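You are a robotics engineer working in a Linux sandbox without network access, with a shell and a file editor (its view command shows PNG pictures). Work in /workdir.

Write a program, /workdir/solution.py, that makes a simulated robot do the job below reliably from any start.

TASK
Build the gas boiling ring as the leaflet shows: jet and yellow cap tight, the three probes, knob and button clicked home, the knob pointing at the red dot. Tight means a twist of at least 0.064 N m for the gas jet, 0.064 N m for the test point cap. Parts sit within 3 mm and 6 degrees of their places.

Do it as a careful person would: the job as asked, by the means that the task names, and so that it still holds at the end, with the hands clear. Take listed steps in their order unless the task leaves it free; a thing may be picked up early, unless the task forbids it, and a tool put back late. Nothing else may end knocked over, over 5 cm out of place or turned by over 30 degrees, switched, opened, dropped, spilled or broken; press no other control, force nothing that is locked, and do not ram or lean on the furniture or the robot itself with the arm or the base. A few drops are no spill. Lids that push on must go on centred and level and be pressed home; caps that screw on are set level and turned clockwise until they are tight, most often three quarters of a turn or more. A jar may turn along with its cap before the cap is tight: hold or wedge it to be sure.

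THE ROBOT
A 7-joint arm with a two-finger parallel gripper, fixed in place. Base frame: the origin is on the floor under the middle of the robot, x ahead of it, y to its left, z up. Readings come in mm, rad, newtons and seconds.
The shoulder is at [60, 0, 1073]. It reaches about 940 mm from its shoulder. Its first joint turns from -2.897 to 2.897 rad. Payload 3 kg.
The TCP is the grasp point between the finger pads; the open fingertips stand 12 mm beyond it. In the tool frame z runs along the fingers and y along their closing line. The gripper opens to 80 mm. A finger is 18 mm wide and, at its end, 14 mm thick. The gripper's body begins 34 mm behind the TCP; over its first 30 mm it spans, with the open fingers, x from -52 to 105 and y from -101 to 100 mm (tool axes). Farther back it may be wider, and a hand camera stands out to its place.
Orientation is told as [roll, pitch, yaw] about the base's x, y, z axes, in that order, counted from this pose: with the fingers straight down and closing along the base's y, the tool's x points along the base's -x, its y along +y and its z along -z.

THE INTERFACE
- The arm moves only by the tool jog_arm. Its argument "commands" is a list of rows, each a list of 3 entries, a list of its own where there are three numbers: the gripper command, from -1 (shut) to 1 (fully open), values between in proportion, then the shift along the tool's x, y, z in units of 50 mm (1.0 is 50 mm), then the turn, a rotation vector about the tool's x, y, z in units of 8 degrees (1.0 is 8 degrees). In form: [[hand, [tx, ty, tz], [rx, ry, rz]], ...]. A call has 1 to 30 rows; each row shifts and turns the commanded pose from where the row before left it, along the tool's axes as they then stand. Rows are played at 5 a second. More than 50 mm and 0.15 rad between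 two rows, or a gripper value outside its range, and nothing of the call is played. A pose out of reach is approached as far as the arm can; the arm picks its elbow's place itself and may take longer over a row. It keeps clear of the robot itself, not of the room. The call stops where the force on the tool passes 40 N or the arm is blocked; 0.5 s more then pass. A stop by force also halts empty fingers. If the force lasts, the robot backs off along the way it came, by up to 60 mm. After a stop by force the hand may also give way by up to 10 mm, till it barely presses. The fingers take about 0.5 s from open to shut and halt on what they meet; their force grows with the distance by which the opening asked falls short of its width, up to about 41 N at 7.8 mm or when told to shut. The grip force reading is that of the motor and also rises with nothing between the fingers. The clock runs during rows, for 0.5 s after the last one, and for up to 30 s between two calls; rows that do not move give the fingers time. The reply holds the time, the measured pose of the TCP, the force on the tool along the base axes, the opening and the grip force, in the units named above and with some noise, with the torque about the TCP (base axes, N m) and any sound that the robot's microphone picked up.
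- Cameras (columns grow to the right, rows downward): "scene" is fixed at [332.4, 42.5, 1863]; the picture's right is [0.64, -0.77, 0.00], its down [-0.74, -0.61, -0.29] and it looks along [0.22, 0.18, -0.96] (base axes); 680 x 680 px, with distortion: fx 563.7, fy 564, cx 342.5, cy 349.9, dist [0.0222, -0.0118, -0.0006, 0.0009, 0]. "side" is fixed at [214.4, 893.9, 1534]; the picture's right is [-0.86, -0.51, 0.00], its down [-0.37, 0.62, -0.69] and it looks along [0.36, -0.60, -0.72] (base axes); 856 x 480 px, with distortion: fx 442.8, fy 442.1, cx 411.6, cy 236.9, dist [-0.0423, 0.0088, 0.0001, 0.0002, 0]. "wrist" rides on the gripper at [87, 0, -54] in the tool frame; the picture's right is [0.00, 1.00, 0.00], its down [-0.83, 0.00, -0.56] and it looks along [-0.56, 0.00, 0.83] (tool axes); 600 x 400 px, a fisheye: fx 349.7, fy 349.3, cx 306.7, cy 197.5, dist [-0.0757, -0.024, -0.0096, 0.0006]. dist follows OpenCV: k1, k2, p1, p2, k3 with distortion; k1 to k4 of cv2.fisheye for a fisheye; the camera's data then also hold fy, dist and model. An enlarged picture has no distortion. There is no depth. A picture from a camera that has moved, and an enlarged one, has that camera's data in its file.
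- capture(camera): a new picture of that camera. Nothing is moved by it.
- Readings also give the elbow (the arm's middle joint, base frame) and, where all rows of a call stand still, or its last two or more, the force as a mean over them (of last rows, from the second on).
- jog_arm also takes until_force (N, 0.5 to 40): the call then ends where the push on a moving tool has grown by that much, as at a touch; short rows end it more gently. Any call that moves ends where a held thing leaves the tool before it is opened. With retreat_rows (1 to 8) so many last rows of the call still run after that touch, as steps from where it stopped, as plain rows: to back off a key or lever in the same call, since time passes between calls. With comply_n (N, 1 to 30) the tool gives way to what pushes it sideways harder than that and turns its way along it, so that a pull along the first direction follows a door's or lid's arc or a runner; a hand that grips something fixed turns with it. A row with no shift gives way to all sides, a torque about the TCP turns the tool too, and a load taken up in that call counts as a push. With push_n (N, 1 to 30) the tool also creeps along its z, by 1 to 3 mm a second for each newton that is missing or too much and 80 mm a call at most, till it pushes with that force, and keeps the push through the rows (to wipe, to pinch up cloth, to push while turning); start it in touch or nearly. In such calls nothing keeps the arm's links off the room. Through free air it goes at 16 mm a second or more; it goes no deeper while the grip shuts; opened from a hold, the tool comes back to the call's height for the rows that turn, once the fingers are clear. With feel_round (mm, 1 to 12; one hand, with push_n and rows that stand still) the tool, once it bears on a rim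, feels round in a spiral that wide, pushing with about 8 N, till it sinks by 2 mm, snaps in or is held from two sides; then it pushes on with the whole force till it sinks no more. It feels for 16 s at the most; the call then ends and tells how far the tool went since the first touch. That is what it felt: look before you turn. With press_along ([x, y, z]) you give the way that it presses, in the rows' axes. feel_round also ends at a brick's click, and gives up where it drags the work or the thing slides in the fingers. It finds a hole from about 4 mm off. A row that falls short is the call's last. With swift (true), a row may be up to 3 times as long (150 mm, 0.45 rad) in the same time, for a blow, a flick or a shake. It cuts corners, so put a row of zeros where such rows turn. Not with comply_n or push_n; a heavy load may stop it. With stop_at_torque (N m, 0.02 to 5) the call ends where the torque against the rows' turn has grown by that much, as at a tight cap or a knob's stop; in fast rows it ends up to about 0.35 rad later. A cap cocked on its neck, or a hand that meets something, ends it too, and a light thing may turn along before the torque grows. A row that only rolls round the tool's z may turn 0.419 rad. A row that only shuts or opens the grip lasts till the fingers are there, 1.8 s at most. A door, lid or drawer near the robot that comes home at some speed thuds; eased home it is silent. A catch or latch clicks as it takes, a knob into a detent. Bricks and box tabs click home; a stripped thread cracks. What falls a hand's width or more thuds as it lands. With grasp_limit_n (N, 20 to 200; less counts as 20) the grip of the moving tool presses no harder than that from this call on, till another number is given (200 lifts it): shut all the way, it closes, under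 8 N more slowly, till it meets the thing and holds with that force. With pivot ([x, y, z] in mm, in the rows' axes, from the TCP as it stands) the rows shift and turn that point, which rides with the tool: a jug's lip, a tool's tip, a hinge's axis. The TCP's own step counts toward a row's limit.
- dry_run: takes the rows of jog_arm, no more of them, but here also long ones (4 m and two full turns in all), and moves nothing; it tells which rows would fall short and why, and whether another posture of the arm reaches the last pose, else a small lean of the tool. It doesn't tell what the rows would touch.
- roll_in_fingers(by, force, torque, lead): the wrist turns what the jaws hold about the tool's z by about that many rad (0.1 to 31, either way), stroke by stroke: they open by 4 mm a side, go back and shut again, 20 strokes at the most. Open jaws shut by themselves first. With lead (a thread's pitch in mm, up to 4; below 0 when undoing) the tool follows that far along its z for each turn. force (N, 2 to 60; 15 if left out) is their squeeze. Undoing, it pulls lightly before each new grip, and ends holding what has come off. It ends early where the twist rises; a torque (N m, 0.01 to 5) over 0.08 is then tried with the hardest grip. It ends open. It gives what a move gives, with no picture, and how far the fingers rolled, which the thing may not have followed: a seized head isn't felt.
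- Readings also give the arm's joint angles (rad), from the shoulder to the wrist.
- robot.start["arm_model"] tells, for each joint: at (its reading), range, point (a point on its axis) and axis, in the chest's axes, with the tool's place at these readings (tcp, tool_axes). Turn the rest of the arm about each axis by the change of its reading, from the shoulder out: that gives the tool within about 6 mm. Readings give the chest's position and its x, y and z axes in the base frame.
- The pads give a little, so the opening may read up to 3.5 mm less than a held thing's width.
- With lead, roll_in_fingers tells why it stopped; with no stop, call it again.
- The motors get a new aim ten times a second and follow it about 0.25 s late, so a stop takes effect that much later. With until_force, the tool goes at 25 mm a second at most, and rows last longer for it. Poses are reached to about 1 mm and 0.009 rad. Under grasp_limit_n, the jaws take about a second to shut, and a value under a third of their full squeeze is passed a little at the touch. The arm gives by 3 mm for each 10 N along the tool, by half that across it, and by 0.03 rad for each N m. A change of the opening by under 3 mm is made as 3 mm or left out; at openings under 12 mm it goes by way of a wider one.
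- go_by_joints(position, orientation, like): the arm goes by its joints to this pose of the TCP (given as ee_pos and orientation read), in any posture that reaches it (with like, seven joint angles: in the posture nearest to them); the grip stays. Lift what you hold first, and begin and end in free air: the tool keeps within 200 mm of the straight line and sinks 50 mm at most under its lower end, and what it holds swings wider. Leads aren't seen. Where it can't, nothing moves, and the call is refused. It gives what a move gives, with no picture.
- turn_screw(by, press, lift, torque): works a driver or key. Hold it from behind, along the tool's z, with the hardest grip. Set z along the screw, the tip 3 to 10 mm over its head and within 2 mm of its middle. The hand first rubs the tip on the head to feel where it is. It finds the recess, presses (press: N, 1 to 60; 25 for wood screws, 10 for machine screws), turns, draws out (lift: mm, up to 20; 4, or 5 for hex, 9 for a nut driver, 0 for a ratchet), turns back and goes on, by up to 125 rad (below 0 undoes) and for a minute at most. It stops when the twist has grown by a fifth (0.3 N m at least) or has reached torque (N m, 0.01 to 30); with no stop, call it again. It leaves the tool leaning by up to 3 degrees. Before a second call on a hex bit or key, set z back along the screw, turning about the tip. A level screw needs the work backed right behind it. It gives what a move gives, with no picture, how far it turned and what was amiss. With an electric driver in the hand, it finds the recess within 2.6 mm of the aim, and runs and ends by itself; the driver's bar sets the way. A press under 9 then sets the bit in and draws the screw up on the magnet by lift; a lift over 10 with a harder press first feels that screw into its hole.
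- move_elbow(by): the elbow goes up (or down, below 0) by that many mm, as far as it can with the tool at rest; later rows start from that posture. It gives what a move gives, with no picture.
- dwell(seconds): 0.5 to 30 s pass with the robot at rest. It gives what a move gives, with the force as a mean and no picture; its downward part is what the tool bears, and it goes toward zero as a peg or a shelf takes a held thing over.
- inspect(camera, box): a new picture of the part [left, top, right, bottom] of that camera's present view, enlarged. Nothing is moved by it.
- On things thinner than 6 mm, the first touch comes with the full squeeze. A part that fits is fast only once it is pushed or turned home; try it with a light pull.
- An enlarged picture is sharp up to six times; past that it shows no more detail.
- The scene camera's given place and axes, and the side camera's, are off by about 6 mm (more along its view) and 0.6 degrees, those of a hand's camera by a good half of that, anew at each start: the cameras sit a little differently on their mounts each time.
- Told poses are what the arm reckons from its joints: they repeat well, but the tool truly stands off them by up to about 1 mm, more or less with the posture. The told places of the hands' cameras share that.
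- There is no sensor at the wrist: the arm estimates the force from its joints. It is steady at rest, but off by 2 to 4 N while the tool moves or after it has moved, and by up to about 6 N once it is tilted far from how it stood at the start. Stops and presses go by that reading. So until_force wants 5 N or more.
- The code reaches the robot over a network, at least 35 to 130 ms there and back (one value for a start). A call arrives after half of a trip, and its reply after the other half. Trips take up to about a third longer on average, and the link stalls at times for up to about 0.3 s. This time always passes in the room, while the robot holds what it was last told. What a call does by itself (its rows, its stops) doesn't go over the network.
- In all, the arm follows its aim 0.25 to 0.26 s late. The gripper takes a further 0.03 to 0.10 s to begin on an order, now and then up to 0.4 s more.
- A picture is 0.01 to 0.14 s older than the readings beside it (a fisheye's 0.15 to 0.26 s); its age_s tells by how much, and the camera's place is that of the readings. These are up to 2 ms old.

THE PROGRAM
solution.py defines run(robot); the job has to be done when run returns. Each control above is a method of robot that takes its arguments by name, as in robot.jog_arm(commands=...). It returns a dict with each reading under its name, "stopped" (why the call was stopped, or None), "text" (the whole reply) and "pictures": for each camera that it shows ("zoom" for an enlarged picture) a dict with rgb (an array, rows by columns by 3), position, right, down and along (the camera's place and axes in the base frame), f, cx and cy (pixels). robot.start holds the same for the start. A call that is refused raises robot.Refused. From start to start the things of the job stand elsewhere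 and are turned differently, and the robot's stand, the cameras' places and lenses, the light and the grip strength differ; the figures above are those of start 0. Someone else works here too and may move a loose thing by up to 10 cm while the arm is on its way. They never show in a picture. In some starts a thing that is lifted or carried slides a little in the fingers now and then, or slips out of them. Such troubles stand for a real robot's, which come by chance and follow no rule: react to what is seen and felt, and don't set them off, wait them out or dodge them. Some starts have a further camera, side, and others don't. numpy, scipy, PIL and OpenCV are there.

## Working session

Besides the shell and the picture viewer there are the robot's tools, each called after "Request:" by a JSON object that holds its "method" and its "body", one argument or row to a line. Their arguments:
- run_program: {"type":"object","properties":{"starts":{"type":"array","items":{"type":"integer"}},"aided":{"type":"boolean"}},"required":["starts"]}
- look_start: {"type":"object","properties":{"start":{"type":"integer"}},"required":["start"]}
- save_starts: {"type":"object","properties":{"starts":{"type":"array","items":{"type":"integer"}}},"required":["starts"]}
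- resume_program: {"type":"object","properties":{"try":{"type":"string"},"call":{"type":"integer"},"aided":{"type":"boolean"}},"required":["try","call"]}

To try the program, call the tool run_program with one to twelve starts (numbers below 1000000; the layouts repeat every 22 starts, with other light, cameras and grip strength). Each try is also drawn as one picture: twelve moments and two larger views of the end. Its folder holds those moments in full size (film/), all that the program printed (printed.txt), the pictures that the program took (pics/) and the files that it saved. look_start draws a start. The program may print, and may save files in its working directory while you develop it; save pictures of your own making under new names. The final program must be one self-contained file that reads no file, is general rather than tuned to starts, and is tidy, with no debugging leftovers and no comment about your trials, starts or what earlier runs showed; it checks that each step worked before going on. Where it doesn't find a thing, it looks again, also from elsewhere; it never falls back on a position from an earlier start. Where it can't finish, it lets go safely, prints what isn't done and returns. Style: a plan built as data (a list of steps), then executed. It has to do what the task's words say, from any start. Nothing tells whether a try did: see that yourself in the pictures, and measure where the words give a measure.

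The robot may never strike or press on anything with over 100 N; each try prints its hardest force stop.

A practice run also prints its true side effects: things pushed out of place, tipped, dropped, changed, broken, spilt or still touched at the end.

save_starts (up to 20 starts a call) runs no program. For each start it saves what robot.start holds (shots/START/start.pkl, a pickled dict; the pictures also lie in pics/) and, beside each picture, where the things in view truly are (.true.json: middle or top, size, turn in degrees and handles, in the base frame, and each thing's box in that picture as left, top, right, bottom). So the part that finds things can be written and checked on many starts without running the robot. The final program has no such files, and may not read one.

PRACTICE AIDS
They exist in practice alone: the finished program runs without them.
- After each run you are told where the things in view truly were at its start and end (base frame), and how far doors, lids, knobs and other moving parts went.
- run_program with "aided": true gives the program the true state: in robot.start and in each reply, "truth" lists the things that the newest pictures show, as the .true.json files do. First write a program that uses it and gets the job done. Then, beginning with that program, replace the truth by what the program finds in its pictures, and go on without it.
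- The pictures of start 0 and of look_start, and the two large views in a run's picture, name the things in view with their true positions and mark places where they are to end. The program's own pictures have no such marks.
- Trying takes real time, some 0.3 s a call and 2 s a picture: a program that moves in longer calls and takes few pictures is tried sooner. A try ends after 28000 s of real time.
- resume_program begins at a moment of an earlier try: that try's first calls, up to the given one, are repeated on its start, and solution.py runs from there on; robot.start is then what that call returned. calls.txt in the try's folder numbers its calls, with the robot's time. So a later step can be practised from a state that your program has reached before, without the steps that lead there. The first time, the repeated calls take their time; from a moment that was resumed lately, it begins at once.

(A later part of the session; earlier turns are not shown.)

```bash
cd /workdir && cat src/i_bench.py src/f_eyes.py src/c_shapes.py
```

```text
# ---------------------------------------------------------------- what stands on the bench

ROLLERS = (JET, YELLOW_CAP, BUTTON)


@dataclass(eq=False)
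class Part:
    kind: Kind
    pose: np.ndarray = None
    score: float = 0.0

    @property
    def middle(self):
        return apply(self.pose, self.kind.mesh.middle)

    def batches(self, anyhow=False):
        """The holds on it as it lies, with the makeshift ones if it is only to be moved."""
        kind = self.kind
        if self.pose[2, 2] > 0.9:
            return kind.batches
        spare = [] if not anyhow else askew(kind, self.pose) if kind.holder else makeshift(kind, self.pose) if kind in ROLLERS else []
        return kind.batches + kind.prone_batches + batched(spare, 48)

    def overlaps(self, other, share=0.35):
        """Whether more than that share of the one lies over or under the other."""
        ours, theirs = (apply(part.pose, part.kind.mesh.skin(part.kind.mesh.size / 14)[0]) for part in (self, other))
        if np.linalg.norm(self.middle - other.middle) > self.kind.mesh.size + other.kind.mesh.size:
            return False
        near = np.linalg.norm(ours[:, None, :2] - theirs[:, :2], axis=-1) < 5
        return max(near.any(axis=0).mean(), near.any(axis=1).mean()) > share


def find_base(view, guess):
    """The base's pose near a guess of its middle, and how surely the picture shows it."""
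    poses = [spot(*guess, yaw) for yaw in circle(72)]
    found = [fit(BASE, T, [view], [20, 20, 10, 1e-3, 1e-3, 0.1], (10, 6, 4, 2.5, 1.5), count=400)
             for _, T in search(view, lambda T: BASE, poses, 150, 6)[:4]]
    T, support = max(found, key=lambda pair: pair[1][0])
    return T, support[0]


def calibrate(base, views):
    """The base's pose, and how the hand's camera sits on its mount, from pictures of the base and the fingers."""
    meshes = [BASE] * len(views) + [fingers(round(view.opening, 1)) for view in views]

    def placed(values):
        return base @ pose(values[:3], values[3:6]), pose(values[6:9], values[9:])

    def settled(values, reaches):
        def seen(values):
            T, mount = placed(values)
            return [apply(inverse(trace.view.told @ mount) @ (T if mesh is BASE else trace.view.tool), trace.points)
                    for trace, mesh in zip(traces, meshes)]

        for reach in reaches:
            T, mount = placed(values)
            for view in views:
                view.camera = view.told @ mount
            traces = [Trace(view, BASE, T, reach, 500, hand_screens(view)) for view in views]
            traces += [Trace(view, mesh, view.tool, reach, 150) for view, mesh in zip(views, meshes[len(views):])]
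            values = adjust(traces, seen, values, [15, 15, 15, 1e-3, 1e-3, 0.05, 4, 4, 5, 0.008, 0.008, 0.008], reach)
        return np.array([trace.support(points, 0.5) for trace, points in zip(traces, seen(values))]), values

    rough = settled(np.zeros(12), (12, 8, 5, 3, 2))[1]
    deeper = np.r_[-Z, np.zeros(3), (inverse(views[0].told) @ views[0].tool)[:3, 2], np.zeros(3)]
    supports, values = max((settled(rough + depth * deeper, (2, 1.5, 1, 0.8)) for depth in range(-12, 13, 3)),
                           key=lambda pair: pair[0].sum())
    return *placed(values), supports[:len(views)].min()


def colour_cast(base, views):
    """The hues that the light lends to the bare steel of the base's plate."""
    plate = apply(base, [(x, y, 0) for x in range(-100, 101, 8) for y in range(-150, 101, 8)])
    tones = np.vstack([view.rgb[tuple(pixels[view.inside(pixels)].astype(int).T[::-1])]
                       for view in views for pixels in [view.project(plate)]])
    warm, sunny, light = hues(tones)
    usable = (light > 40) & (light < 240)
    return np.median([warm[usable], sunny[usable]], axis=1) if usable.sum() > 50 else (0, 0)


def find_leaflet(view, front):
    """The leaflet's pose, given a frame at the base's far edge whose y points away from the robot."""
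    poses = [front @ spot(x, 70, 0, turn) for x in (-120, 0, 120) for turn in np.radians(np.arange(-36, 37, 3))]
    found = [fit(LEAFLET, T, [view], [20, 20, 1, 1e-3, 1e-3, 0.1], (10, 6, 4), count=300)
             for _, T in search(view, lambda T: LEAFLET, poses, 90, 5, 'steel')[:6]]
    scores = [support[0] * paint_share(view, LEAFLET, T, 'steel') for T, support in found]
    return found[np.argmax(scores)][0], max(scores)


def from_above(views, masks, height):
    """The masks of the pictures as they fall on a level, on the grid of a height map."""
    for view, mask in zip(views, masks):
        to_camera = inverse(view.camera)
        origin = apply(to_camera, (Relief.CORNER, Relief.CORNER, height))
        lens = np.array([[view.f, 0, view.middle[0]], [0, view.f, view.middle[1]], [0, 0, 1]])
        warp = lens @ np.c_[to_camera[:3, 1::-1] * Relief.CELL, origin]
        yield cv2.warpPerspective(mask, warp, (Relief.COUNT, Relief.COUNT), flags=cv2.INTER_LINEAR | cv2.WARP_INVERSE_MAP)


def patches(mask, least):
    """The outlines of the mask's patches of at least that area."""
    mask = cv2.morphologyEx(mask.astype(np.uint8), cv2.MORPH_OPEN, np.ones((3, 3)))
    mask = cv2.morphologyEx(mask, cv2.MORPH_CLOSE, np.ones((17, 17)))
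    return [line for line in cv2.findContours(mask, cv2.RETR_EXTERNAL, cv2.CHAIN_APPROX_NONE)[0] if cv2.contourArea(line) > least]


def cloth_in(view, floor):
    """1 where the picture shows the bundle of cloth, and far below 0 where it surely shows something else."""
    outline = np.zeros(view.rgb.shape[:2], np.float32)
    scale = view.scale(view.on_plane(view.size / 2, floor))
    lines = patches(paint(view, 'orange') > 0.5, 2500 * scale ** 2)
    if lines:
        cv2.fillConvexPoly(outline, cv2.convexHull(np.vstack(lines)), 1)
    other = np.maximum(paint(view, 'bench'), paint(view, 'clear') - paint(view, 'steel') - paint(view, 'copper'))
    return outline - 10 * (1 - outline) * other


def rectangle(line):
    """The corners of the rectangle whose sides run along the most of an outline."""
    points, found = line[:, 0] - line[:, 0].mean(axis=0), []
    for angle in np.radians(np.arange(0, 90, 0.5)):
        ways = np.array([level(angle + quarter)[:2] for quarter in circle(4)])
        votes = [ndimage.gaussian_filter1d(np.bincount(np.rint(reach[reach > 0.7 * reach.max()]).astype(int)) * 1.0, 0.8, mode='constant')
                 for reach in ways @ points.T]
        sides = ways * [[np.argmax(vote)] for vote in votes]
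        found.append((sum(map(max, votes)), sides + np.roll(sides, 1, axis=0)))
    return np.rint(max(found, key=lambda pair: pair[0])[1] + line[:, 0].mean(axis=0)).astype(np.int32)


def map_ground(views, floor):
    """The bench's top with its mats and the cloth."""
    ground = Relief(floor)
    green, bench = (sum(from_above(views, [paint(view, name) for view in views], floor + MAT)) for name in ('green', 'bench'))
    for line in patches(green > 0.5 * bench + 0.02, 20000 / Relief.CELL ** 2):
        cv2.fillConvexPoly(ground.heights, rectangle(line), floor + MAT)
    masks = [cloth_in(view, floor) for view in views]
    for height in floor + np.arange(10, CLOTH, 10):
        lines = patches(sum(from_above(views, masks, height)) > 0.5, 1000 / Relief.CELL ** 2)
        cv2.fillPoly(ground.heights, sorted(lines, key=cv2.contourArea)[-1:], float(height + 10))
    ground.soft = ground.heights > floor + 2 * MAT
    return ground


def in_the_open(view, kind, T, ground):
    """How fully the picture shows that part, with the bench or the base round it (0 to 1)."""
    middle = apply(T, kind.mesh.middle)
    ring = middle * [1, 1, 0] + ground.support(middle) * Z + np.array([level(a) for a in circle(24)]) * (kind.mesh.size * 0.55 + 9)
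    around = paint_at(view, 'bench' if ground.support(middle) < ground.floor + 30 else 'clear', ring).sum() / 24
    return paint_share(view, kind.mesh, T, 'clear') * ramp(around, 0.1, 0.4)


def find_parts(views, ground, blocks, wanted, others, fallen):
    """The wanted kinds' parts in the pictures and their close rivals, the surest first, each in a place of its own."""
    found = []
    for kind in sorted(set(wanted), key=lambda kind: -kind.mesh.size):
        turns = kind.lies(False)[:24 if kind is PAN_REST else 1] + (kind.lies(True)[::2] if fallen else [])
        marks = [(score, apply(T, kind.mesh.middle), view) for view in views
                 for score, T in sweep(view, kind, ground, blocks, turns)]
        tried = []
        for _, place, view in sorted(marks, key=lambda mark: -mark[0]):
            fresh = all(np.linalg.norm(place - other) > 12 for other, seen_in in tried if seen_in is view)
            if fresh and len(tried) < 4 + 4 * wanted.count(kind) and not any(
                    np.linalg.norm((place - part.middle)[:2]) < part.kind.mesh.size / 2 and part.kind.paint == kind.paint
                    and part.kind.mesh.size > 2 * kind.mesh.size for part in [*others, *found] if part.score > SURE):
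                tried.append((place, view))
                ways = (False, True) if fallen or kind in ROLLERS else (False,)
                T, scores = recognise(kind, [view], place, 12, ground, ways, tries=2)
                found.append(Part(kind, T, scores[0] * in_the_open(view, kind, T, ground)))
        for view in views:
            view.kept = {'paints': view.kept['paints']}
    parts = []
    for part in sorted(found, key=lambda part: -part.score):
        spare = wanted.count(part.kind) - sum(other.kind is part.kind for other in parts)
        if part.score > (SEEN if spare > 0 else RIVAL) and spare > -2 and not any(map(part.overlaps, [*others, *parts])):
            parts.append(part)
    return parts


class Bench:
    """What is known of the bench: the base, the ground, the loose parts and those that are fitted."""

    def __init__(self):
        self.base, self.leaflet, self.ground = None, None, Relief(BENCH_HEIGHT + 280)
        self.loose, self.holders, self.missed, self.fitted = [], [], [], {}

    def built(self):
        return [Part(step.kind, self.base @ at, 1.0) for step, at in self.fitted.items()]

    def screens(self, point, without=None):
        """The parts that may stand in the way of a close look at the point."""
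        return [(part.kind.mesh, part.pose) for part in self.loose + self.built()
                if part is not without and np.linalg.norm(part.middle - point) < 200]

    def relief(self, *without):
        """All that stands on the bench; or all that is firm, other than parts that are to be taken."""
        relief = self.ground.copy(firm=bool(without))
        solids = [(part.kind.mesh, part.pose) for part in self.loose + self.built()
                  if not any(other.kind is part.kind and apart(other.pose, part.pose) < 1 for other in without)]
        for mesh, T in solids + self.holders + ([] if self.base is None else [(BASE, self.base)]):
            relief.add(mesh, T)
        return relief

    def note_holder(self, part):
        """Notes where the holder is that an upright part stands in, if it needs one and stands on the bench."""
        if part.kind.holder and part.pose[2, 2] > 0.98 and part.pose[2, 3] < self.ground.floor + 2 * MAT:
            self.holders = [(mesh, T) for mesh, T in self.holders if apart(T, part.pose) > 20]
            self.holders.append((part.kind.holder, spot(*part.pose[:3, 3], heading(part.pose[:, 0]))))

    def admits(self, part):
        """Whether to believe in a loose part there; it takes more where the fingers have shut on nothing."""
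        middle = apply(inverse(self.base), part.middle)
        inside = np.any((np.linalg.norm(FITTINGS[:, :2] - middle[:2], axis=1) < 3) & (FITTINGS[:, 2] > middle[2] + 2))
        misses = sum(np.linalg.norm(place - part.middle) < 12 for place in self.missed)
        return (part.score > SEEN + 0.07 * misses and np.linalg.norm(part.middle[:2]) < 1050
                and (part.kind.mesh.size > 40 or not inside))

    def furnish(self, ground):
        """Takes that as the ground, with the base and the leaflet on it."""
        self.ground = ground
        ground.add(PLATE_TOP, self.base)
        for T in self.leaflet:
            ground.add(LEAFLET, T)

    def blocks(self, highest):
        """The middles of squares that cover the bench within reach of the base, where it is no higher than that."""
        middle, square = self.place(0, 0), np.arange(-12, 13) * BLOCK
        right, away = self.place(1, 0) - middle, self.place(0, 1) - middle
        places = [middle + (x, y, 0) for x in square for y in square
                  if abs(right @ (x, y, 0)) < 660 and -300 < away @ (x, y, 0) < 260]
        places = [np.r_[place[:2], self.ground.support(place)] for place in places]
        return [place for place in places if place[2] < self.ground.floor + highest]

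    def free_places(self, relief, radius, shoulder):
        """A few flat and roomy places on the mats and on the base, well within reach."""
        places = [self.place(right, away) for right in range(-480, 481, 15) for away in range(-180, 181, 15)]
        places = np.array([place for place in places if relief.is_flat(place, radius)])
        places[:, 2] = relief.under(places)
        rise = places[:, 2] - relief.floor
        places = places[(np.abs(rise - MAT) < 1) | (np.abs(rise - PLATE) < 2)]
        crowding = sum(ramp(relief.under(places, margin) - places[:, 2], 0, 40) for margin in (30, 60, 100))
        picked = []
        for place in places[np.argsort(crowding + np.abs(np.linalg.norm((places - shoulder)[:, :2], axis=1) - 540) / 100)]:
            if len(picked) < 6 and all(np.linalg.norm(place - other) > 90 for other in picked):
                picked.append(place)
        return picked

    def place(self, right, away):
        """A point of the bench's top, counted from the base's middle as the robot sees it."""
        middle = apply(self.base, (0, -24, -PLATE))
        back = self.base[:3, 1] * np.sign(self.base[:3, 1] @ middle)
        return middle + right * np.cross(back, Z) + away * back


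# ---------------------------------------------------------------- the cameras

class Eyes:
    """Takes enlarged pictures with the hand's camera, and picks the places to take them from."""

    def __init__(self, arm):
        self.arm, self.lens = arm, arm.robot.start['pictures']['wrist']
        self.rig = inverse(arm.tool) @ View(self.lens).told
        self.mount, self.cast = np.eye(4), (0, 0)

    def pixel(self, point):
        """Where a point lies in the camera's distorted picture, and the pixels to a mm there."""
        lens, seen = self.lens, apply(inverse(self.arm.tool @ self.rig), point)
        matrix = np.array([[lens['f'], 0, lens['cx']], [0, lens.get('fy', lens['f']), lens['cy']], [0, 0, 1]])
        project = cv2.fisheye.projectPoints if lens.get('model') == 'fisheye' else cv2.projectPoints
        pixel = project(seen.reshape(1, 1, 3), np.zeros(3), np.zeros(3), matrix, np.array(lens.get('dist', [0] * 4), float))[0]
        return pixel.ravel(), lens['f'] / np.linalg.norm(seen)

    def zoom(self, point, radius):
        """A picture of what lies within the radius of the point."""
        size = np.array(self.lens['rgb'].shape[1::-1])
        pixel, scale = self.pixel(point)
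        half = min(max(radius * scale, 34), size.min() / 2)
        middle = np.clip(pixel, half, size - half)
        box = np.rint([*(middle - half), *(middle + half)]).astype(int).tolist()
        view = View(self.arm.call('inspect', camera='wrist', box=box)['pictures']['zoom'], self.mount, self.cast,
                    opening=self.arm.opening)
        view.tool = view.told @ inverse(self.rig)
        return view

    def viewpoint(self, relief, point, distance, slant, unlike=()):
        """A free tool pose that aims the camera at the point, from another side than the given views."""
        stretch, yaws, pitches = np.array(list(itertools.product((0.8, 1, 1.3, 1.7), circle(12), (1.1, 0.8, 0.5, 0.25, 0, -0.3)))).T
        tools = np.array([spin(Z, yaw) @ spin(Y, pitch) @ DOWN for yaw, pitch in zip(yaws, pitches)])
        looks = (tools @ self.rig)[:, :3]
        eyes = point - (distance * stretch)[:, None] * looks[:, :, 2]
        tools[:, :3, 3] = eyes - looks[:, :, 3]
        posture, now = self.arm.posture(tools), self.arm.posture(self.arm.tool)
        cost = (2 * posture.strain + 3 * (np.arccos(-looks[:, 2, 2]) - slant) ** 2 + 2 * np.abs(stretch - 1)
                + 0.6 * pitches ** 2 + 0.1 * np.abs(posture.roll - now.roll) + 3 * relief.screens(eyes, point))
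        cost[np.minimum(relief.hand_room(tools, self.arm.opening, 16, 5), relief.arm_room(posture, 16)) < 15] = np.inf
        for view in unlike:
            cost += 2 * ramp(looks[:, :, 2] @ unit(point - view.eye), 0.75, 1.0)
        if np.isinf(cost.min()):
            raise Hitch('there is no place to look from')
        return tools[np.argmin(cost)]


# ---------------------------------------------------------------- the shapes of the hand and the things

def spot(x, y, z=0.0, turn=0.0):
    return pose((x, y, z), (0, 0, turn))


def finger(at):
    pad = [(-8.8, -5.5), (8.8, -5.5), (8.8, 9.7), (5.4, 11.7), (-5.4, 11.7), (-8.8, 9.7)]
    flat = at @ spin(X, np.pi / 2)
    return [prism(pad, -9.4, 0, flat), prism(pad, -14.4, -9.4, flat),
            prism(oblong((-10.7, 10.7), (20.5, 25.6)), -27.5, -5.9, at, oblong((-9, 9), (8.2, 16))),
            block((-10.7, 10.7), (12, 26), (-36, -27.5), at)]


@functools.cache
def fingers(gap):
    return Mesh(*finger(spot(0, gap / 2)), *finger(spot(0, -gap / 2, 0, np.pi)))


PALM = Mesh(prism(oblong((-31, 31), (-104, 102)), -98, -34, top=oblong((-18, 18), (-101, 100))),
            block((-53, -29), (-18, 18), (-92, -42)),
            block((-15, 15), (-15, 15), (-30, 0), pose((87, 0, -54), -0.59 * Y)),
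            prism(oblong((30, 55), (-6, 6)), -108, -68, top=oblong((80, 105), (-6, 6))),
            block((-40, 40), (-96, 100), (-148, -100)), peg(47, -200, -98, sides=12)).cloud(9.0)
PALM_FACE = Mesh(block((-53, 18), (-101, 100), (-36, -34)))
JOINT = 62 * np.array([[np.cos(a) * np.sin(b), np.sin(a) * np.sin(b), -np.cos(b)]
                       for a in circle(8) for b in (0.3, 0.9, 1.5)])

BENCH_HEIGHT, PLATE, MAT, CLOTH, CLOTH_CORE = 740.0, 70.7, 8.0, 90.0, 38.0
PROBE_SEATS = {'left': (-44, 0), 'front': (0, -44), 'right': (44, 0)}
CORNERS = [spot(*112 * level(a)[:2], 0, a) for a in np.pi / 4 + circle(4)]
TEST_POINT, SPINDLE, STEM, RED_DOT = (-80, -137), (0, -137), (80, -137), (0, -101)

BASE = Mesh(
    block((-119, 119), (-167.1, 119), (-60, -1.8)),
    lathe([(54.9, 0), (60, 0), (60, 4), (57.6, 7.9), (54.9, 7.9)], 48),
    peg(15, 0, 12.1, 1.2), peg(3.85, 12.1, 20.8, 0.9, 16),
    *[lathe([(5, 0), (8.5, 0), (8.5, 12), (6.4, 12), (5, 10.6)], 24, spot(*at)) for at in PROBE_SEATS.values()],
    *[lathe([(10.5, 0), (16, 0), (16, 25.9), (12.3, 25.9), (10.5, 23.9)], 4, pose(at[:3, 3])) for at in CORNERS],
    peg(3.85, -1, 0.3, 0, 24, spot(*RED_DOT)),
    peg(12.05, 0, 8.45, 1.2, 32, spot(*SPINDLE)), peg(3.95, 8.45, 17.8, 0, 16, spot(*SPINDLE)),
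    peg(9, 0, 4.8, 0, 6, spot(*TEST_POINT, 0, np.pi / 6)), peg(3.87, 4.8, 13.75, 0.9, 16, spot(*TEST_POINT)),
    peg(10.9, 0, 3.8, 0, 32, spot(*STEM)), peg(4, 3.8, 11.65, 0, 16, spot(*STEM)))
FITTINGS = np.vstack([BASE.cloud(3.0), [(*at, 12) for at in PROBE_SEATS.values()]])
PLATE_TOP = Mesh(block((-120, 120), (-168, 120), (-2, 0)), block((60, 90), (120, 140), (-40, -20)))
LEAFLET = Mesh(block((-211, 211), (0, 2), (0, 299), spin(X, -0.54)))
PROBE_HOLDER = Mesh(peg(9, 0, 11.5, sides=12))
REST_HOLDER = Mesh(block((-12, 12), (-12, 12), (0, 22)))
```

```bash
cd /workdir && cat src/k_scout.py; cat dev/t20.py dev/trace.py dev/sum.sh
```

```text
# ---------------------------------------------------------------- looking

SURVEYS = ([(-450, -110, 0.35), (-260, -10, 0.35), (260, -40, 0.35), (450, -50, 0.35), (500, 90, 0)],
           [(-330, -190, 0.35), (-400, 80, 0.35), (380, 100, 0.2), (330, -180, 0.35), (0, -200, 0.35)],
           [(-560, -60, 0.35), (-230, 120, 0.2), (0, 0, 0.2), (230, 120, 0.2), (560, -100, 0.35)])


class Scout:
    """Looks with the hand's camera, and keeps what is known of the bench up to date."""

    def __init__(self, hand, kinds):
        self.hand, self.bench, self.eyes, self.kinds = hand, hand.bench, Eyes(hand.arm), kinds
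        self.surveys = itertools.cycle(SURVEYS)

    def look(self, point, distance, radius, slant=0.45, unlike=()):
        self.hand.approach(self.eyes.viewpoint(self.bench.relief(), point, distance, slant, unlike))
        return self.eyes.zoom(point, radius)

    def find_site(self):
        """Finds the base and the leaflet behind it, and how the camera sits."""
        bench, arm = self.bench, self.hand.arm
        for azimuth in (0, 0.45, -0.45, 0.9, -0.9, 1.35, -1.35, 0.2, -0.2, 0.7, -0.7):
            guess = arm.shoulder * [1, 1, 0] + 600 * level(azimuth) + (BENCH_HEIGHT + PLATE) * Z
            base, score = find_base(self.look(guess, 560, 300, 0.3), guess)
            if score > 0.27:
                break
        else:
            raise Hitch('the base is not to be seen')
        bench.base = base
        over = self.look(bench.place(0, 60) + PLATE * Z, 560, 300, 0.3)
        bench.base = find_base(over, base[:3, 3])[0]
        self.eyes.cast = over.cast = colour_cast(bench.base, [over])
        over.kept.clear()
        front = pose(bench.place(0, 143), heading(bench.place(1, 0) - bench.place(0, 0)) * Z)
        leaflet, score = find_leaflet(over, front)
        bench.leaflet = [leaflet] if score > 0.25 else [front @ spot(x, 10) for x in (-150, 150)]
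        bench.furnish(Relief(BENCH_HEIGHT + 100))
        if not self.hand.held:
            arm.set_jaws(30)
        views = []
        for slant in (0.6, 0.6, 0.3):
            views.append(self.look(apply(bench.base, (0, -30, 0)), 240, 150, slant, views))
        bench.base, self.eyes.mount, score = calibrate(bench.base, views)
        if score < 0.2:
            raise Hitch('the base is not clearly seen')
        self.plate, self.eyes.cast = bench.base[2, 3], colour_cast(bench.base, [over, *views])

    def missing(self):
        """The kinds of the parts whose places are not known."""
        wanted = list(self.kinds)
        for part in self.bench.loose + self.bench.built() + [self.hand.held]:
            if part and part.kind in wanted:
                wanted.remove(part.kind)
        return wanted

    def collect(self, views, fallen):
        """Notes the missing parts that the pictures show; a doubtful or contested one gets a closer look."""
        bench, wanted = self.bench, self.missing()
        parts = find_parts(views, bench.ground, bench.blocks(90 if fallen else 30), wanted, bench.loose + bench.built(), fallen)
        parts = [part for part in parts if bench.admits(part)]
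        bench.loose += parts
        contested = {kind for kind in wanted if sum(part.kind is kind for part in parts) > wanted.count(kind)}
        for part in parts:
            if (part.score < SURE or part.kind in contested) and not self.examine(part):
                part.score = 0
        for part in sorted(parts, key=lambda part: -part.score):
            if not part.score or part.kind not in wanted:
                bench.loose.remove(part)
                continue
            wanted.remove(part.kind)
            bench.note_holder(part)

    def survey(self, fallen):
        """Looks the bench over, from other places each time."""
        bench = self.bench
        views = [self.look(bench.place(right, away), 420, 250, slant) for right, away, slant in next(self.surveys)]
        if bench.ground.floor > self.plate:
            bench.furnish(map_ground(views, self.plate - PLATE))
        self.collect(views, fallen)

    def stock(self):
        """Finds the loose parts; looks again for those that do not stand as they should."""
        self.hand.arm.set_jaws(80)
        for fallen in (False, True):
            if self.missing():
                self.survey(fallen)

    def refine(self, part, views, radius):
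        """Sets the part's pose from the pictures, if the last one shows it; tells whether it does."""
        kind = part.kind
        T, scores = recognise(kind, views, part.middle, radius, self.bench.ground, (False, True), [part.pose],
                              self.bench.screens(part.middle, part))
        seen = self.bench.admits(Part(kind, T, scores[-1]))
        if seen:
            part.pose, part.score = T, scores[-1]
        return seen

    def examine(self, part, views=()):
        """A close picture of the part from another side than the given ones, or None where it is not near its noted place."""
        size = part.kind.mesh.size
        view = self.look(part.middle, 190 + 0.5 * size, 45 + 0.55 * size, unlike=views)
        return view if self.refine(part, [*views, view], 20) else None

    def locate(self, kind, choose):
        """The loose part of that kind that the function chooses, with a fresh picture of it."""
        bench = self.bench
        for _ in range(2 * len(SURVEYS) + 1):
            parts = [part for part in bench.loose if part.kind is kind]
            if not parts:
                self.survey(True)
                continue
            part = choose(parts)
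            view = self.examine(part)
            if view:
                return part, view
            view = self.look(part.middle, 330, 190, 0.35)
            bench.loose.remove(part)
            self.collect([view], True)
        raise Hitch(f'the {kind.name} is not to be seen')

    def follow_base(self, view):
        """Sets the base's pose anew from a close picture."""
        bench = self.bench
        start = raised(bench.base, self.plate - bench.base[2, 3])
        screens = bench.screens(bench.base[:3, 3]) + ([(self.hand.held.kind.mesh, self.hand.carried)] if self.hand.held else [])
        T, support = fit(BASE, start, [view], [3, 3, 0.4, 1e-3, 1e-3, 0.01], (4, 2.5, 1.5, 1, 0.7), screens, 600)
        if support[0] < 0.12:
            self.find_site()
            raise Hitch('the base has moved')
        bench.base = T

    def gauge(self, doubt=0.1):
        """Measures how the part sits in the fingers; gives the picture.

        It is taken to have sunk or swung only where the picture bears that out better by more than the doubt."""
        held = self.hand.held
        kind, wide = held.kind, held.kind is SPILL_RING
        view = self.eyes.zoom(self.hand.arm.tool[:3, 3] + 0.3 * (self.hand.carried - self.hand.arm.tool)[:3, 3], 100)
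        frame = pose(view.tool[:3, 3], (heading(view.tool[:3, 1]) - np.pi / 2) * Z)
        before = inverse(frame) @ view.tool @ held.pose

        def best_of(sinks, swings, turns, spread):
            for sink, angle, turn, twist in itertools.product(sinks, swings, turns, kind.twists):
                start = frame @ pose(-sink * Z, angle * Y) @ spin(Z, turn) @ before @ twist
                T, support = fit(kind.mesh, start, [view], spread, (3, 1.8, 1, 0.6), frame=frame, colour=kind.colour(start[2, 3]))
                yield likeness(kind, kind.mesh, T, [view], support)[0] - 0.005 * abs(sink) - 0.1 * abs(angle), T

        score, T = max(best_of([0], [0], [0], [0.5, 0.3, 0.8, 0.003, 0.003, 0.05]), key=lambda pair: pair[0])
        for sinks, swings in (((0, 3, -2), (0, 0.15, -0.15)), ((0, 4, 8, 12), np.arange(-1.35, 1.4, 0.3))):
            turns, spread = (0, -0.07, 0.07, -0.14, 0.14)[:5 if wide else 1], [0.25, 0.7, 2.5, 0.08 if wide else 0.02, 0.1, 0.1]
            other = max(best_of(sinks, swings, turns, spread), key=lambda pair: pair[0])
            if other[0] > score + (0 if wide else doubt * ramp(score, 0, 2 * SEEN)):
                score, T = other
            if score > 2 * SEEN:
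                break
        if score < 0.7 * SEEN:
            raise Hitch(f'the {kind.name} is not seen in the fingers')
        held.pose = inverse(view.tool) @ T
        return view

    def seat_of(self, step, views):
        """Where the step's part is found near its seat, in the base's frame, and how surely."""
        bench, kind = self.bench, step.kind
        seat = bench.base @ step.seat
        screens = [(other.kind.mesh, bench.base @ at) for other, at in bench.fitted.items() if other is not step]
        screens.append((BASE, bench.base))

        def best_of(starts, spread, reaches):
            for start in starts:
                T, supports = fit(kind.mesh, start, views, spread, reaches, screens, colour=kind.colour(seat[2, 3]))
                yield likeness(kind, kind.mesh, T, views, supports, screens).mean(), T

        starts = [raised(seat @ turn, height) for height in (0, 3.5, step.mouth) for turn in kind.twists]
        score, T = max(best_of(starts, [0.7, 0.7, 3, 0.05, 0.05, 0.2], (2.5, 1.5, 1, 0.6)), key=lambda pair: pair[0])
        if score < SURE and step.fix == 'lay':
            starts = [shifted(seat, far * level(way) + 4 * Z) for far in (5, 11) for way in circle(6)]
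            other = max(best_of(starts, [4, 4, 3, 0.08, 0.08, 0.2], (5, 3, 1.5, 1, 0.6)), key=lambda pair: pair[0])
            if other[0] > score + 0.06:
                score, T = other
        return inverse(bench.base) @ T, score

    def verify(self, step, view):
        """Whether the step's part sits in its place, and its pose; a doubt is settled from another side."""
        kind, views = step.kind, [view]
        while True:
            at, score = self.seat_of(step, views)
            miss = inverse(step.seat) @ at
            turn = np.linalg.norm(rotvec(miss)) if kind.order == 1 else angle_between(miss[:3, 2], Z)
            seated = np.linalg.norm(miss[:2, 3]) < 2.2 and -4 < miss[2, 3] < 2 and turn < 0.08
            if len(views) > 1 or seated and score > 0.25:
                return seated and score > SEEN, at
            views.append(self.look(apply(self.bench.base @ step.seat, kind.mesh.middle), 190, 60 + 0.4 * kind.mesh.size, 0.7, views))
# offline: whole plan with idealised moves, with one part dropped
from t9 import *
import re
class Sim(Fitter):
    def pick(self,part,view,goals,anyhow=False):
        h=self.hand; g=h.plan_grip(part,goals,anyhow=anyhow)
        if not np.isfinite(g.cost): return False
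        pivot=g.tool[:3,3]; h.origin=pose(pivot,g.hold.skew*Z)@shifted(part.pose,-pivot)
        h.held=Part(part.kind,inverse(g.tool)@h.origin); h.width=g.hold.width-1.2; self.bench.loose.remove(part)
        self.log+=f"{part.kind.name[:3]}{'~' if g.hold.skew else ''}({g.cost:.0f})"; return True
    def drop_at(self,goals):
        h=self.hand; p=Part(h.held.kind,h.plan_placing(goals),1); self.bench.loose.append(p); h.held=None; return p
    def set_down(self,goals,look=True): self.log+='up ' if self.drop_at(goals).pose[2,2]>.9 else 'lie '
    def do(self,step):
        for _ in range(8):
            if step in self.bench.fitted: return True
            try: aim=self.fetch(step); p=self.drop_at(self.goals(aim))
            except Hitch as e: self.log+=f'FAIL[{step.name}: {e}]'; return False
            if aim in self.plan: self.bench.loose.remove(p); self.bench.fitted[aim]=aim.seat; self.log+='seat '
            else: self.log+='socket ' if aim.seat[2,3]>-9 else 'holder '
        self.log+='LOOP'; return False
def sim(n):
    F=make(n,None); F.__class__=Sim; F.log=''
    F.scout.locate=lambda kind,choose:(choose([p for p in F.bench.loose if p.kind is kind]),None)
    return F
if __name__=='__main__':
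  name=sys.argv[1]
  for n in map(int,sys.argv[2:]):
    rng=np.random.default_rng(n); F=sim(n); b=F.bench; loose0=[(p.kind,p.pose) for p in b.loose]
    for step in [s for s in PLAN if (s.kind is PAN_REST if name=='rest' else s.kind.holder is PROBE_HOLDER if name=='probe' else s.kind.name==name)]:
        b.loose=[Part(k,T,1) for k,T in loose0]; b.fitted={}; F.log=''
        for s in PLAN[:PLAN.index(step)]:
            ps=[p for p in b.loose if p.kind is s.kind]
            if ps: b.loose.remove(F.choose(s,ps))
            b.fitted[s]=s.seat
        ps=[p for p in b.loose if p.kind is step.kind]
        if not ps: continue
        part=F.choose(step,ps); R=b.relief(part); t0=time.time()
        for _ in range(300):
            u=rng.random()**3; place=part.middle*(1-u)+u*F.seated(step).middle+rng.normal(size=3)*25
            T=resting(part.kind,spin(Z,rng.random()*7)@part.kind.falls[rng.integers(min(2,len(part.kind.falls)))],place,b.ground)
            if R.room(apply(T,part.kind.mesh.cloud(3.)),0)>-1.1: break
        part.pose=T; at=apply(inverse(b.base),part.middle)
        while todo:=[s for s in F.left() if s.kind is not BUTTON and any(p.kind is s.kind for p in b.loose)]:
            if not F.do(todo[0]): break
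        print(n,at.round(),re.sub(r'\w+\([0-4]\)seat ','.',F.log),f'[{time.time()-t0:.0f}s]',flush=True)
# development wrapper: logs to trace.txt, saves views
import pickle, time, traceback, os
np.set_printoptions(precision=1, suppress=True, linewidth=200)
_log = open('trace.txt', 'w'); _t0 = time.time(); _S = dict(n=0, truth={}, views=[], fitter=None)
def LOG(*a):
    print(f"[{_S['n']}]", *a, file=_log, flush=True)
def _wrap(cls, name, after):
    inner = getattr(cls, name)
    def outer(self, *a, **k):
        r = inner(self, *a, **k); after(self, r, *a, **k); return r
    setattr(cls, name, outer)
def _call(self, r, control, **k):
    _S['n'] += 1
    for t in r.get('truth', []):
        old = [v for key, v in _S['truth'].items() if key[0] == t['name']]
        if old:
            o = min(old, key=lambda v: np.linalg.norm(np.subtract(v['centre'], t['centre'])))
            d = np.subtract(t['centre'], o['centre']); f = _S['fitter']
            if np.linalg.norm(d) > 1.5 and not (t['name'] == 'pan rest' and 50 < np.linalg.norm(d)) and not (f and f.hand.held and f.hand.held.kind.name == t['name']):
                LOG('   MOVED', t['name'], d, 'tilt', o['tilt'], t['tilt'])
        _S['truth'] = {key: v for key, v in _S['truth'].items() if key[0] != t['name'] or t['name'] == 'pan rest'}
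        _S['truth'][(t['name'], round(t['centre'][0] / 25), round(t['centre'][1] / 25))] = t
    odd = [l.replace('the force on the tool changed by as much as was asked', 'touch').split('; the commanded')[0] for l in r['text'].split('\n') if l.startswith(('heard', 'stopped', 'rolled', 'note')) or 'short' in l]
    if control not in ('jog_arm', 'inspect') or odd or 'push_n' in k:
        LOG('   ', control, {a: b for a, b in k.items() if a in ('push_n', 'until_force', 'feel_round')}, r.get('ee_pos'), 'F', r.get('force'), 'w', r.get('grip_width'), odd)
_wrap(Arm, 'call', _call)
def _err(kind, T):
    ts = [t for t in _S['truth'].values() if t['name'] == kind.name]
    m = apply(T, kind.mesh.middle); tilt = np.degrees(angle_between(T[:3, 2], Z))
    if not ts: return f'at {m} tilt {tilt:.0f}'
    t = min(ts, key=lambda t: np.linalg.norm(m - t['centre']))
    return f"at {m} tilt {tilt:.0f} err {m - t['centre']} truetilt {t['tilt']}"
def _keep(tag, view, solids):
    d = {k: v for k, v in view.__dict__.items() if k not in ('kept', 'rgb')}
    _S['views'].append((view.number, tag, d, solids))
def _zoom(self, view, *a, **k): view.number = _S['n']; _S['view'] = view
_wrap(Eyes, 'zoom', _zoom)
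_find_base = find_base
def find_base(view, guess):
    T, s = _find_base(view, guess); LOG('find_base', T[:3, 3], f'{s:.2f}'); _keep('base', view, [('base', T)]); return T, s
_calibrate = calibrate
def calibrate(base, views):
    T, M, s = _calibrate(base, views); LOG('calibrate', T[:3, 3], M[:3, 3], rotvec(M) * 1000, f'{s:.2f}')
    for v in views: _keep('cal', v, [('base', T)])
    return T, M, s
_find_parts = find_parts
def find_parts(views, *a):
    t = time.time(); P = _find_parts(views, *a)
    LOG(f'find_parts {time.time() - t:.0f}s wanted {len(a[2])} found {len(P)}')
    for p in P: LOG('     ', p.kind.name, f'{p.score:.2f}', _err(p.kind, p.pose))
    for v in views: _keep('tile', v, [(p.kind.name, p.pose) for p in P])
    return P
def _refine(self, r, part, views, radius):
    LOG('  refine', part.kind.name, r, f'{part.score:.2f}', _err(part.kind, part.pose)); _keep('refine', views[-1], [(part.kind.name, part.pose)])
_wrap(Scout, 'refine', _refine)
def _plan(self, r, part, *a, **k):
    if len(a) < 3: return
    if r.tool is None: return LOG('  plan none')
    at = inverse(part.pose) @ r.tool
    LOG('  plan', f'cost {r.cost:.1f} at {at[:3, 3]} hold lean {np.degrees(angle_between(-at[:3, 2], Z)):.0f} tool x {r.tool[:3, 0]} z {r.tool[:3, 2]}')
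_wrap(Hand, 'plan_halt', lambda self, r, *a: LOG('  HALT', r[0][:3, 3], r[0][:3, 2]))
_wrap(Hand, 'plan_grip', _plan)
_wrap(Hand, 'lower', lambda self, r, *a, **k: LOG(f'  lower {r:.1f}', (self.arm.tool - a[0])[:2, 3], 'F', self.arm.reading['force']))
_wrap(Hand, 'grasp', lambda self, r, part, w: LOG(f'  grasp {self.arm.opening:.1f}/{w.width} skew {w.skew:.1f}', self.held.pose[:3, 3]))
_fit = fit
def fit(mesh, T, views, *a, **k):
    r = _fit(mesh, T, views, *a, **k)
    if mesh is BASE: _S['base'] = (views[-1], r[1][0], (r[0] - T)[:3, 3])
    return r
_likeness = likeness
def likeness(*a):
    r = _likeness(*a); _S.setdefault('like', []).append(r.mean()); return r
_gauge = Scout.gauge
def gauge(self, *a, **k):
    before = self.hand.held.pose.copy(); _S['like'] = []
    try: return _gauge(self, *a, **k)
    finally:
        after = self.hand.held.pose
        LOG('  gauge', (after - before)[:3, 3], np.degrees(rotvec(after @ inverse(before))), f"{_S['like'][0]:.2f} {max(_S['like']):.2f} n{len(_S['like'])}", _err(self.hand.held.kind, self.hand.carried))
        _keep('gauge', _S['view'], [(self.hand.held.kind.name, self.hand.carried), ('base', self.bench.base)])
Scout.gauge = gauge
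_wrap(Scout, 'follow_base', lambda self, r, view: LOG(f"     base {_S['base'][1]:.2f}", _S['base'][2]))
def _seat(self, r, step, views):
    m = inverse(step.seat) @ r[0]
    LOG('  seat', step.name, m[:3, 3], np.degrees(rotvec(m)), f"{r[1]:.2f}"); _keep('seat', views[-1], [(step.kind.name, self.bench.base @ r[0]), ('base', self.bench.base)])
_wrap(Scout, 'seat_of', _seat)
_wrap(Fitter, 'offer', lambda self, r, step: LOG('  offered', (inverse(self.seated(step).pose) @ self.hand.carried)[:3, 3]))
_wrap(Fitter, 'review', lambda self, r: LOG('  REVIEWED', [s.name for s in self.left()][:3]))
_wrap(Fitter, 'neighbour', lambda self, r, part: LOG('  NEIGHBOUR of', part.kind.name, 'is', r.kind.name, r.middle))
_wrap(Fitter, 'best_stand', lambda self, r, *a: r and LOG('  STAND', r.seat[:3, 3], r.seat[:2, 0]))
_wrap(Fitter, 'recover', lambda self, r: LOG('  RECOVERED', bool(self.hand.held)))
def _performed(self, r, step):
    LOG('STEP', step.name, r, f"clock {self.arm.reading['clock']:.0f} real {time.time() - _t0:.0f}")
_wrap(Fitter, 'perform', _performed)
_wrap(Fitter, '__init__', lambda self, r, *a: _S.update(fitter=self))
_init = Hitch.__init__
Hitch.__init__ = lambda self, *a: (LOG('HITCH', *a), _init(self, *a))[1]
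_run = run
def run(robot):
    try: _run(robot)
    except Exception: LOG(traceback.format_exc()); print(traceback.format_exc()[-600:])
    pickle.dump(_S['views'], open('views.pkl', 'wb'))
def _prepared(self, r):
    b = self.bench
    pickle.dump(dict(base=b.base, leaflet=b.leaflet, floor=b.ground.floor, heights=b.ground.heights.astype(np.float16), loose=[(p.kind.name, p.pose) for p in b.loose]), open('bench.pkl', 'wb'))
_wrap(Fitter, 'prepare', _prepared)
#!/bin/bash
# short digest of the traces of a run number
for d in runs/$1_start*; do echo "== $d $(grep -c 'STEP.*True' $d/trace.txt) steps, $(grep STEP $d/trace.txt | tail -1 | cut -d' ' -f2-)"; grep -E "HITCH|HALT|Error|False|feel_round|thud|crack|find_parts|MOVED" $d/trace.txt | grep -vE "MOVED.*\[ ?-?[0-4]\. +-?[0-4]\. +-?[0-4]\.\]|RECOVERED" | cut -c1-${3:-130} | head -${2:-25}; done
```

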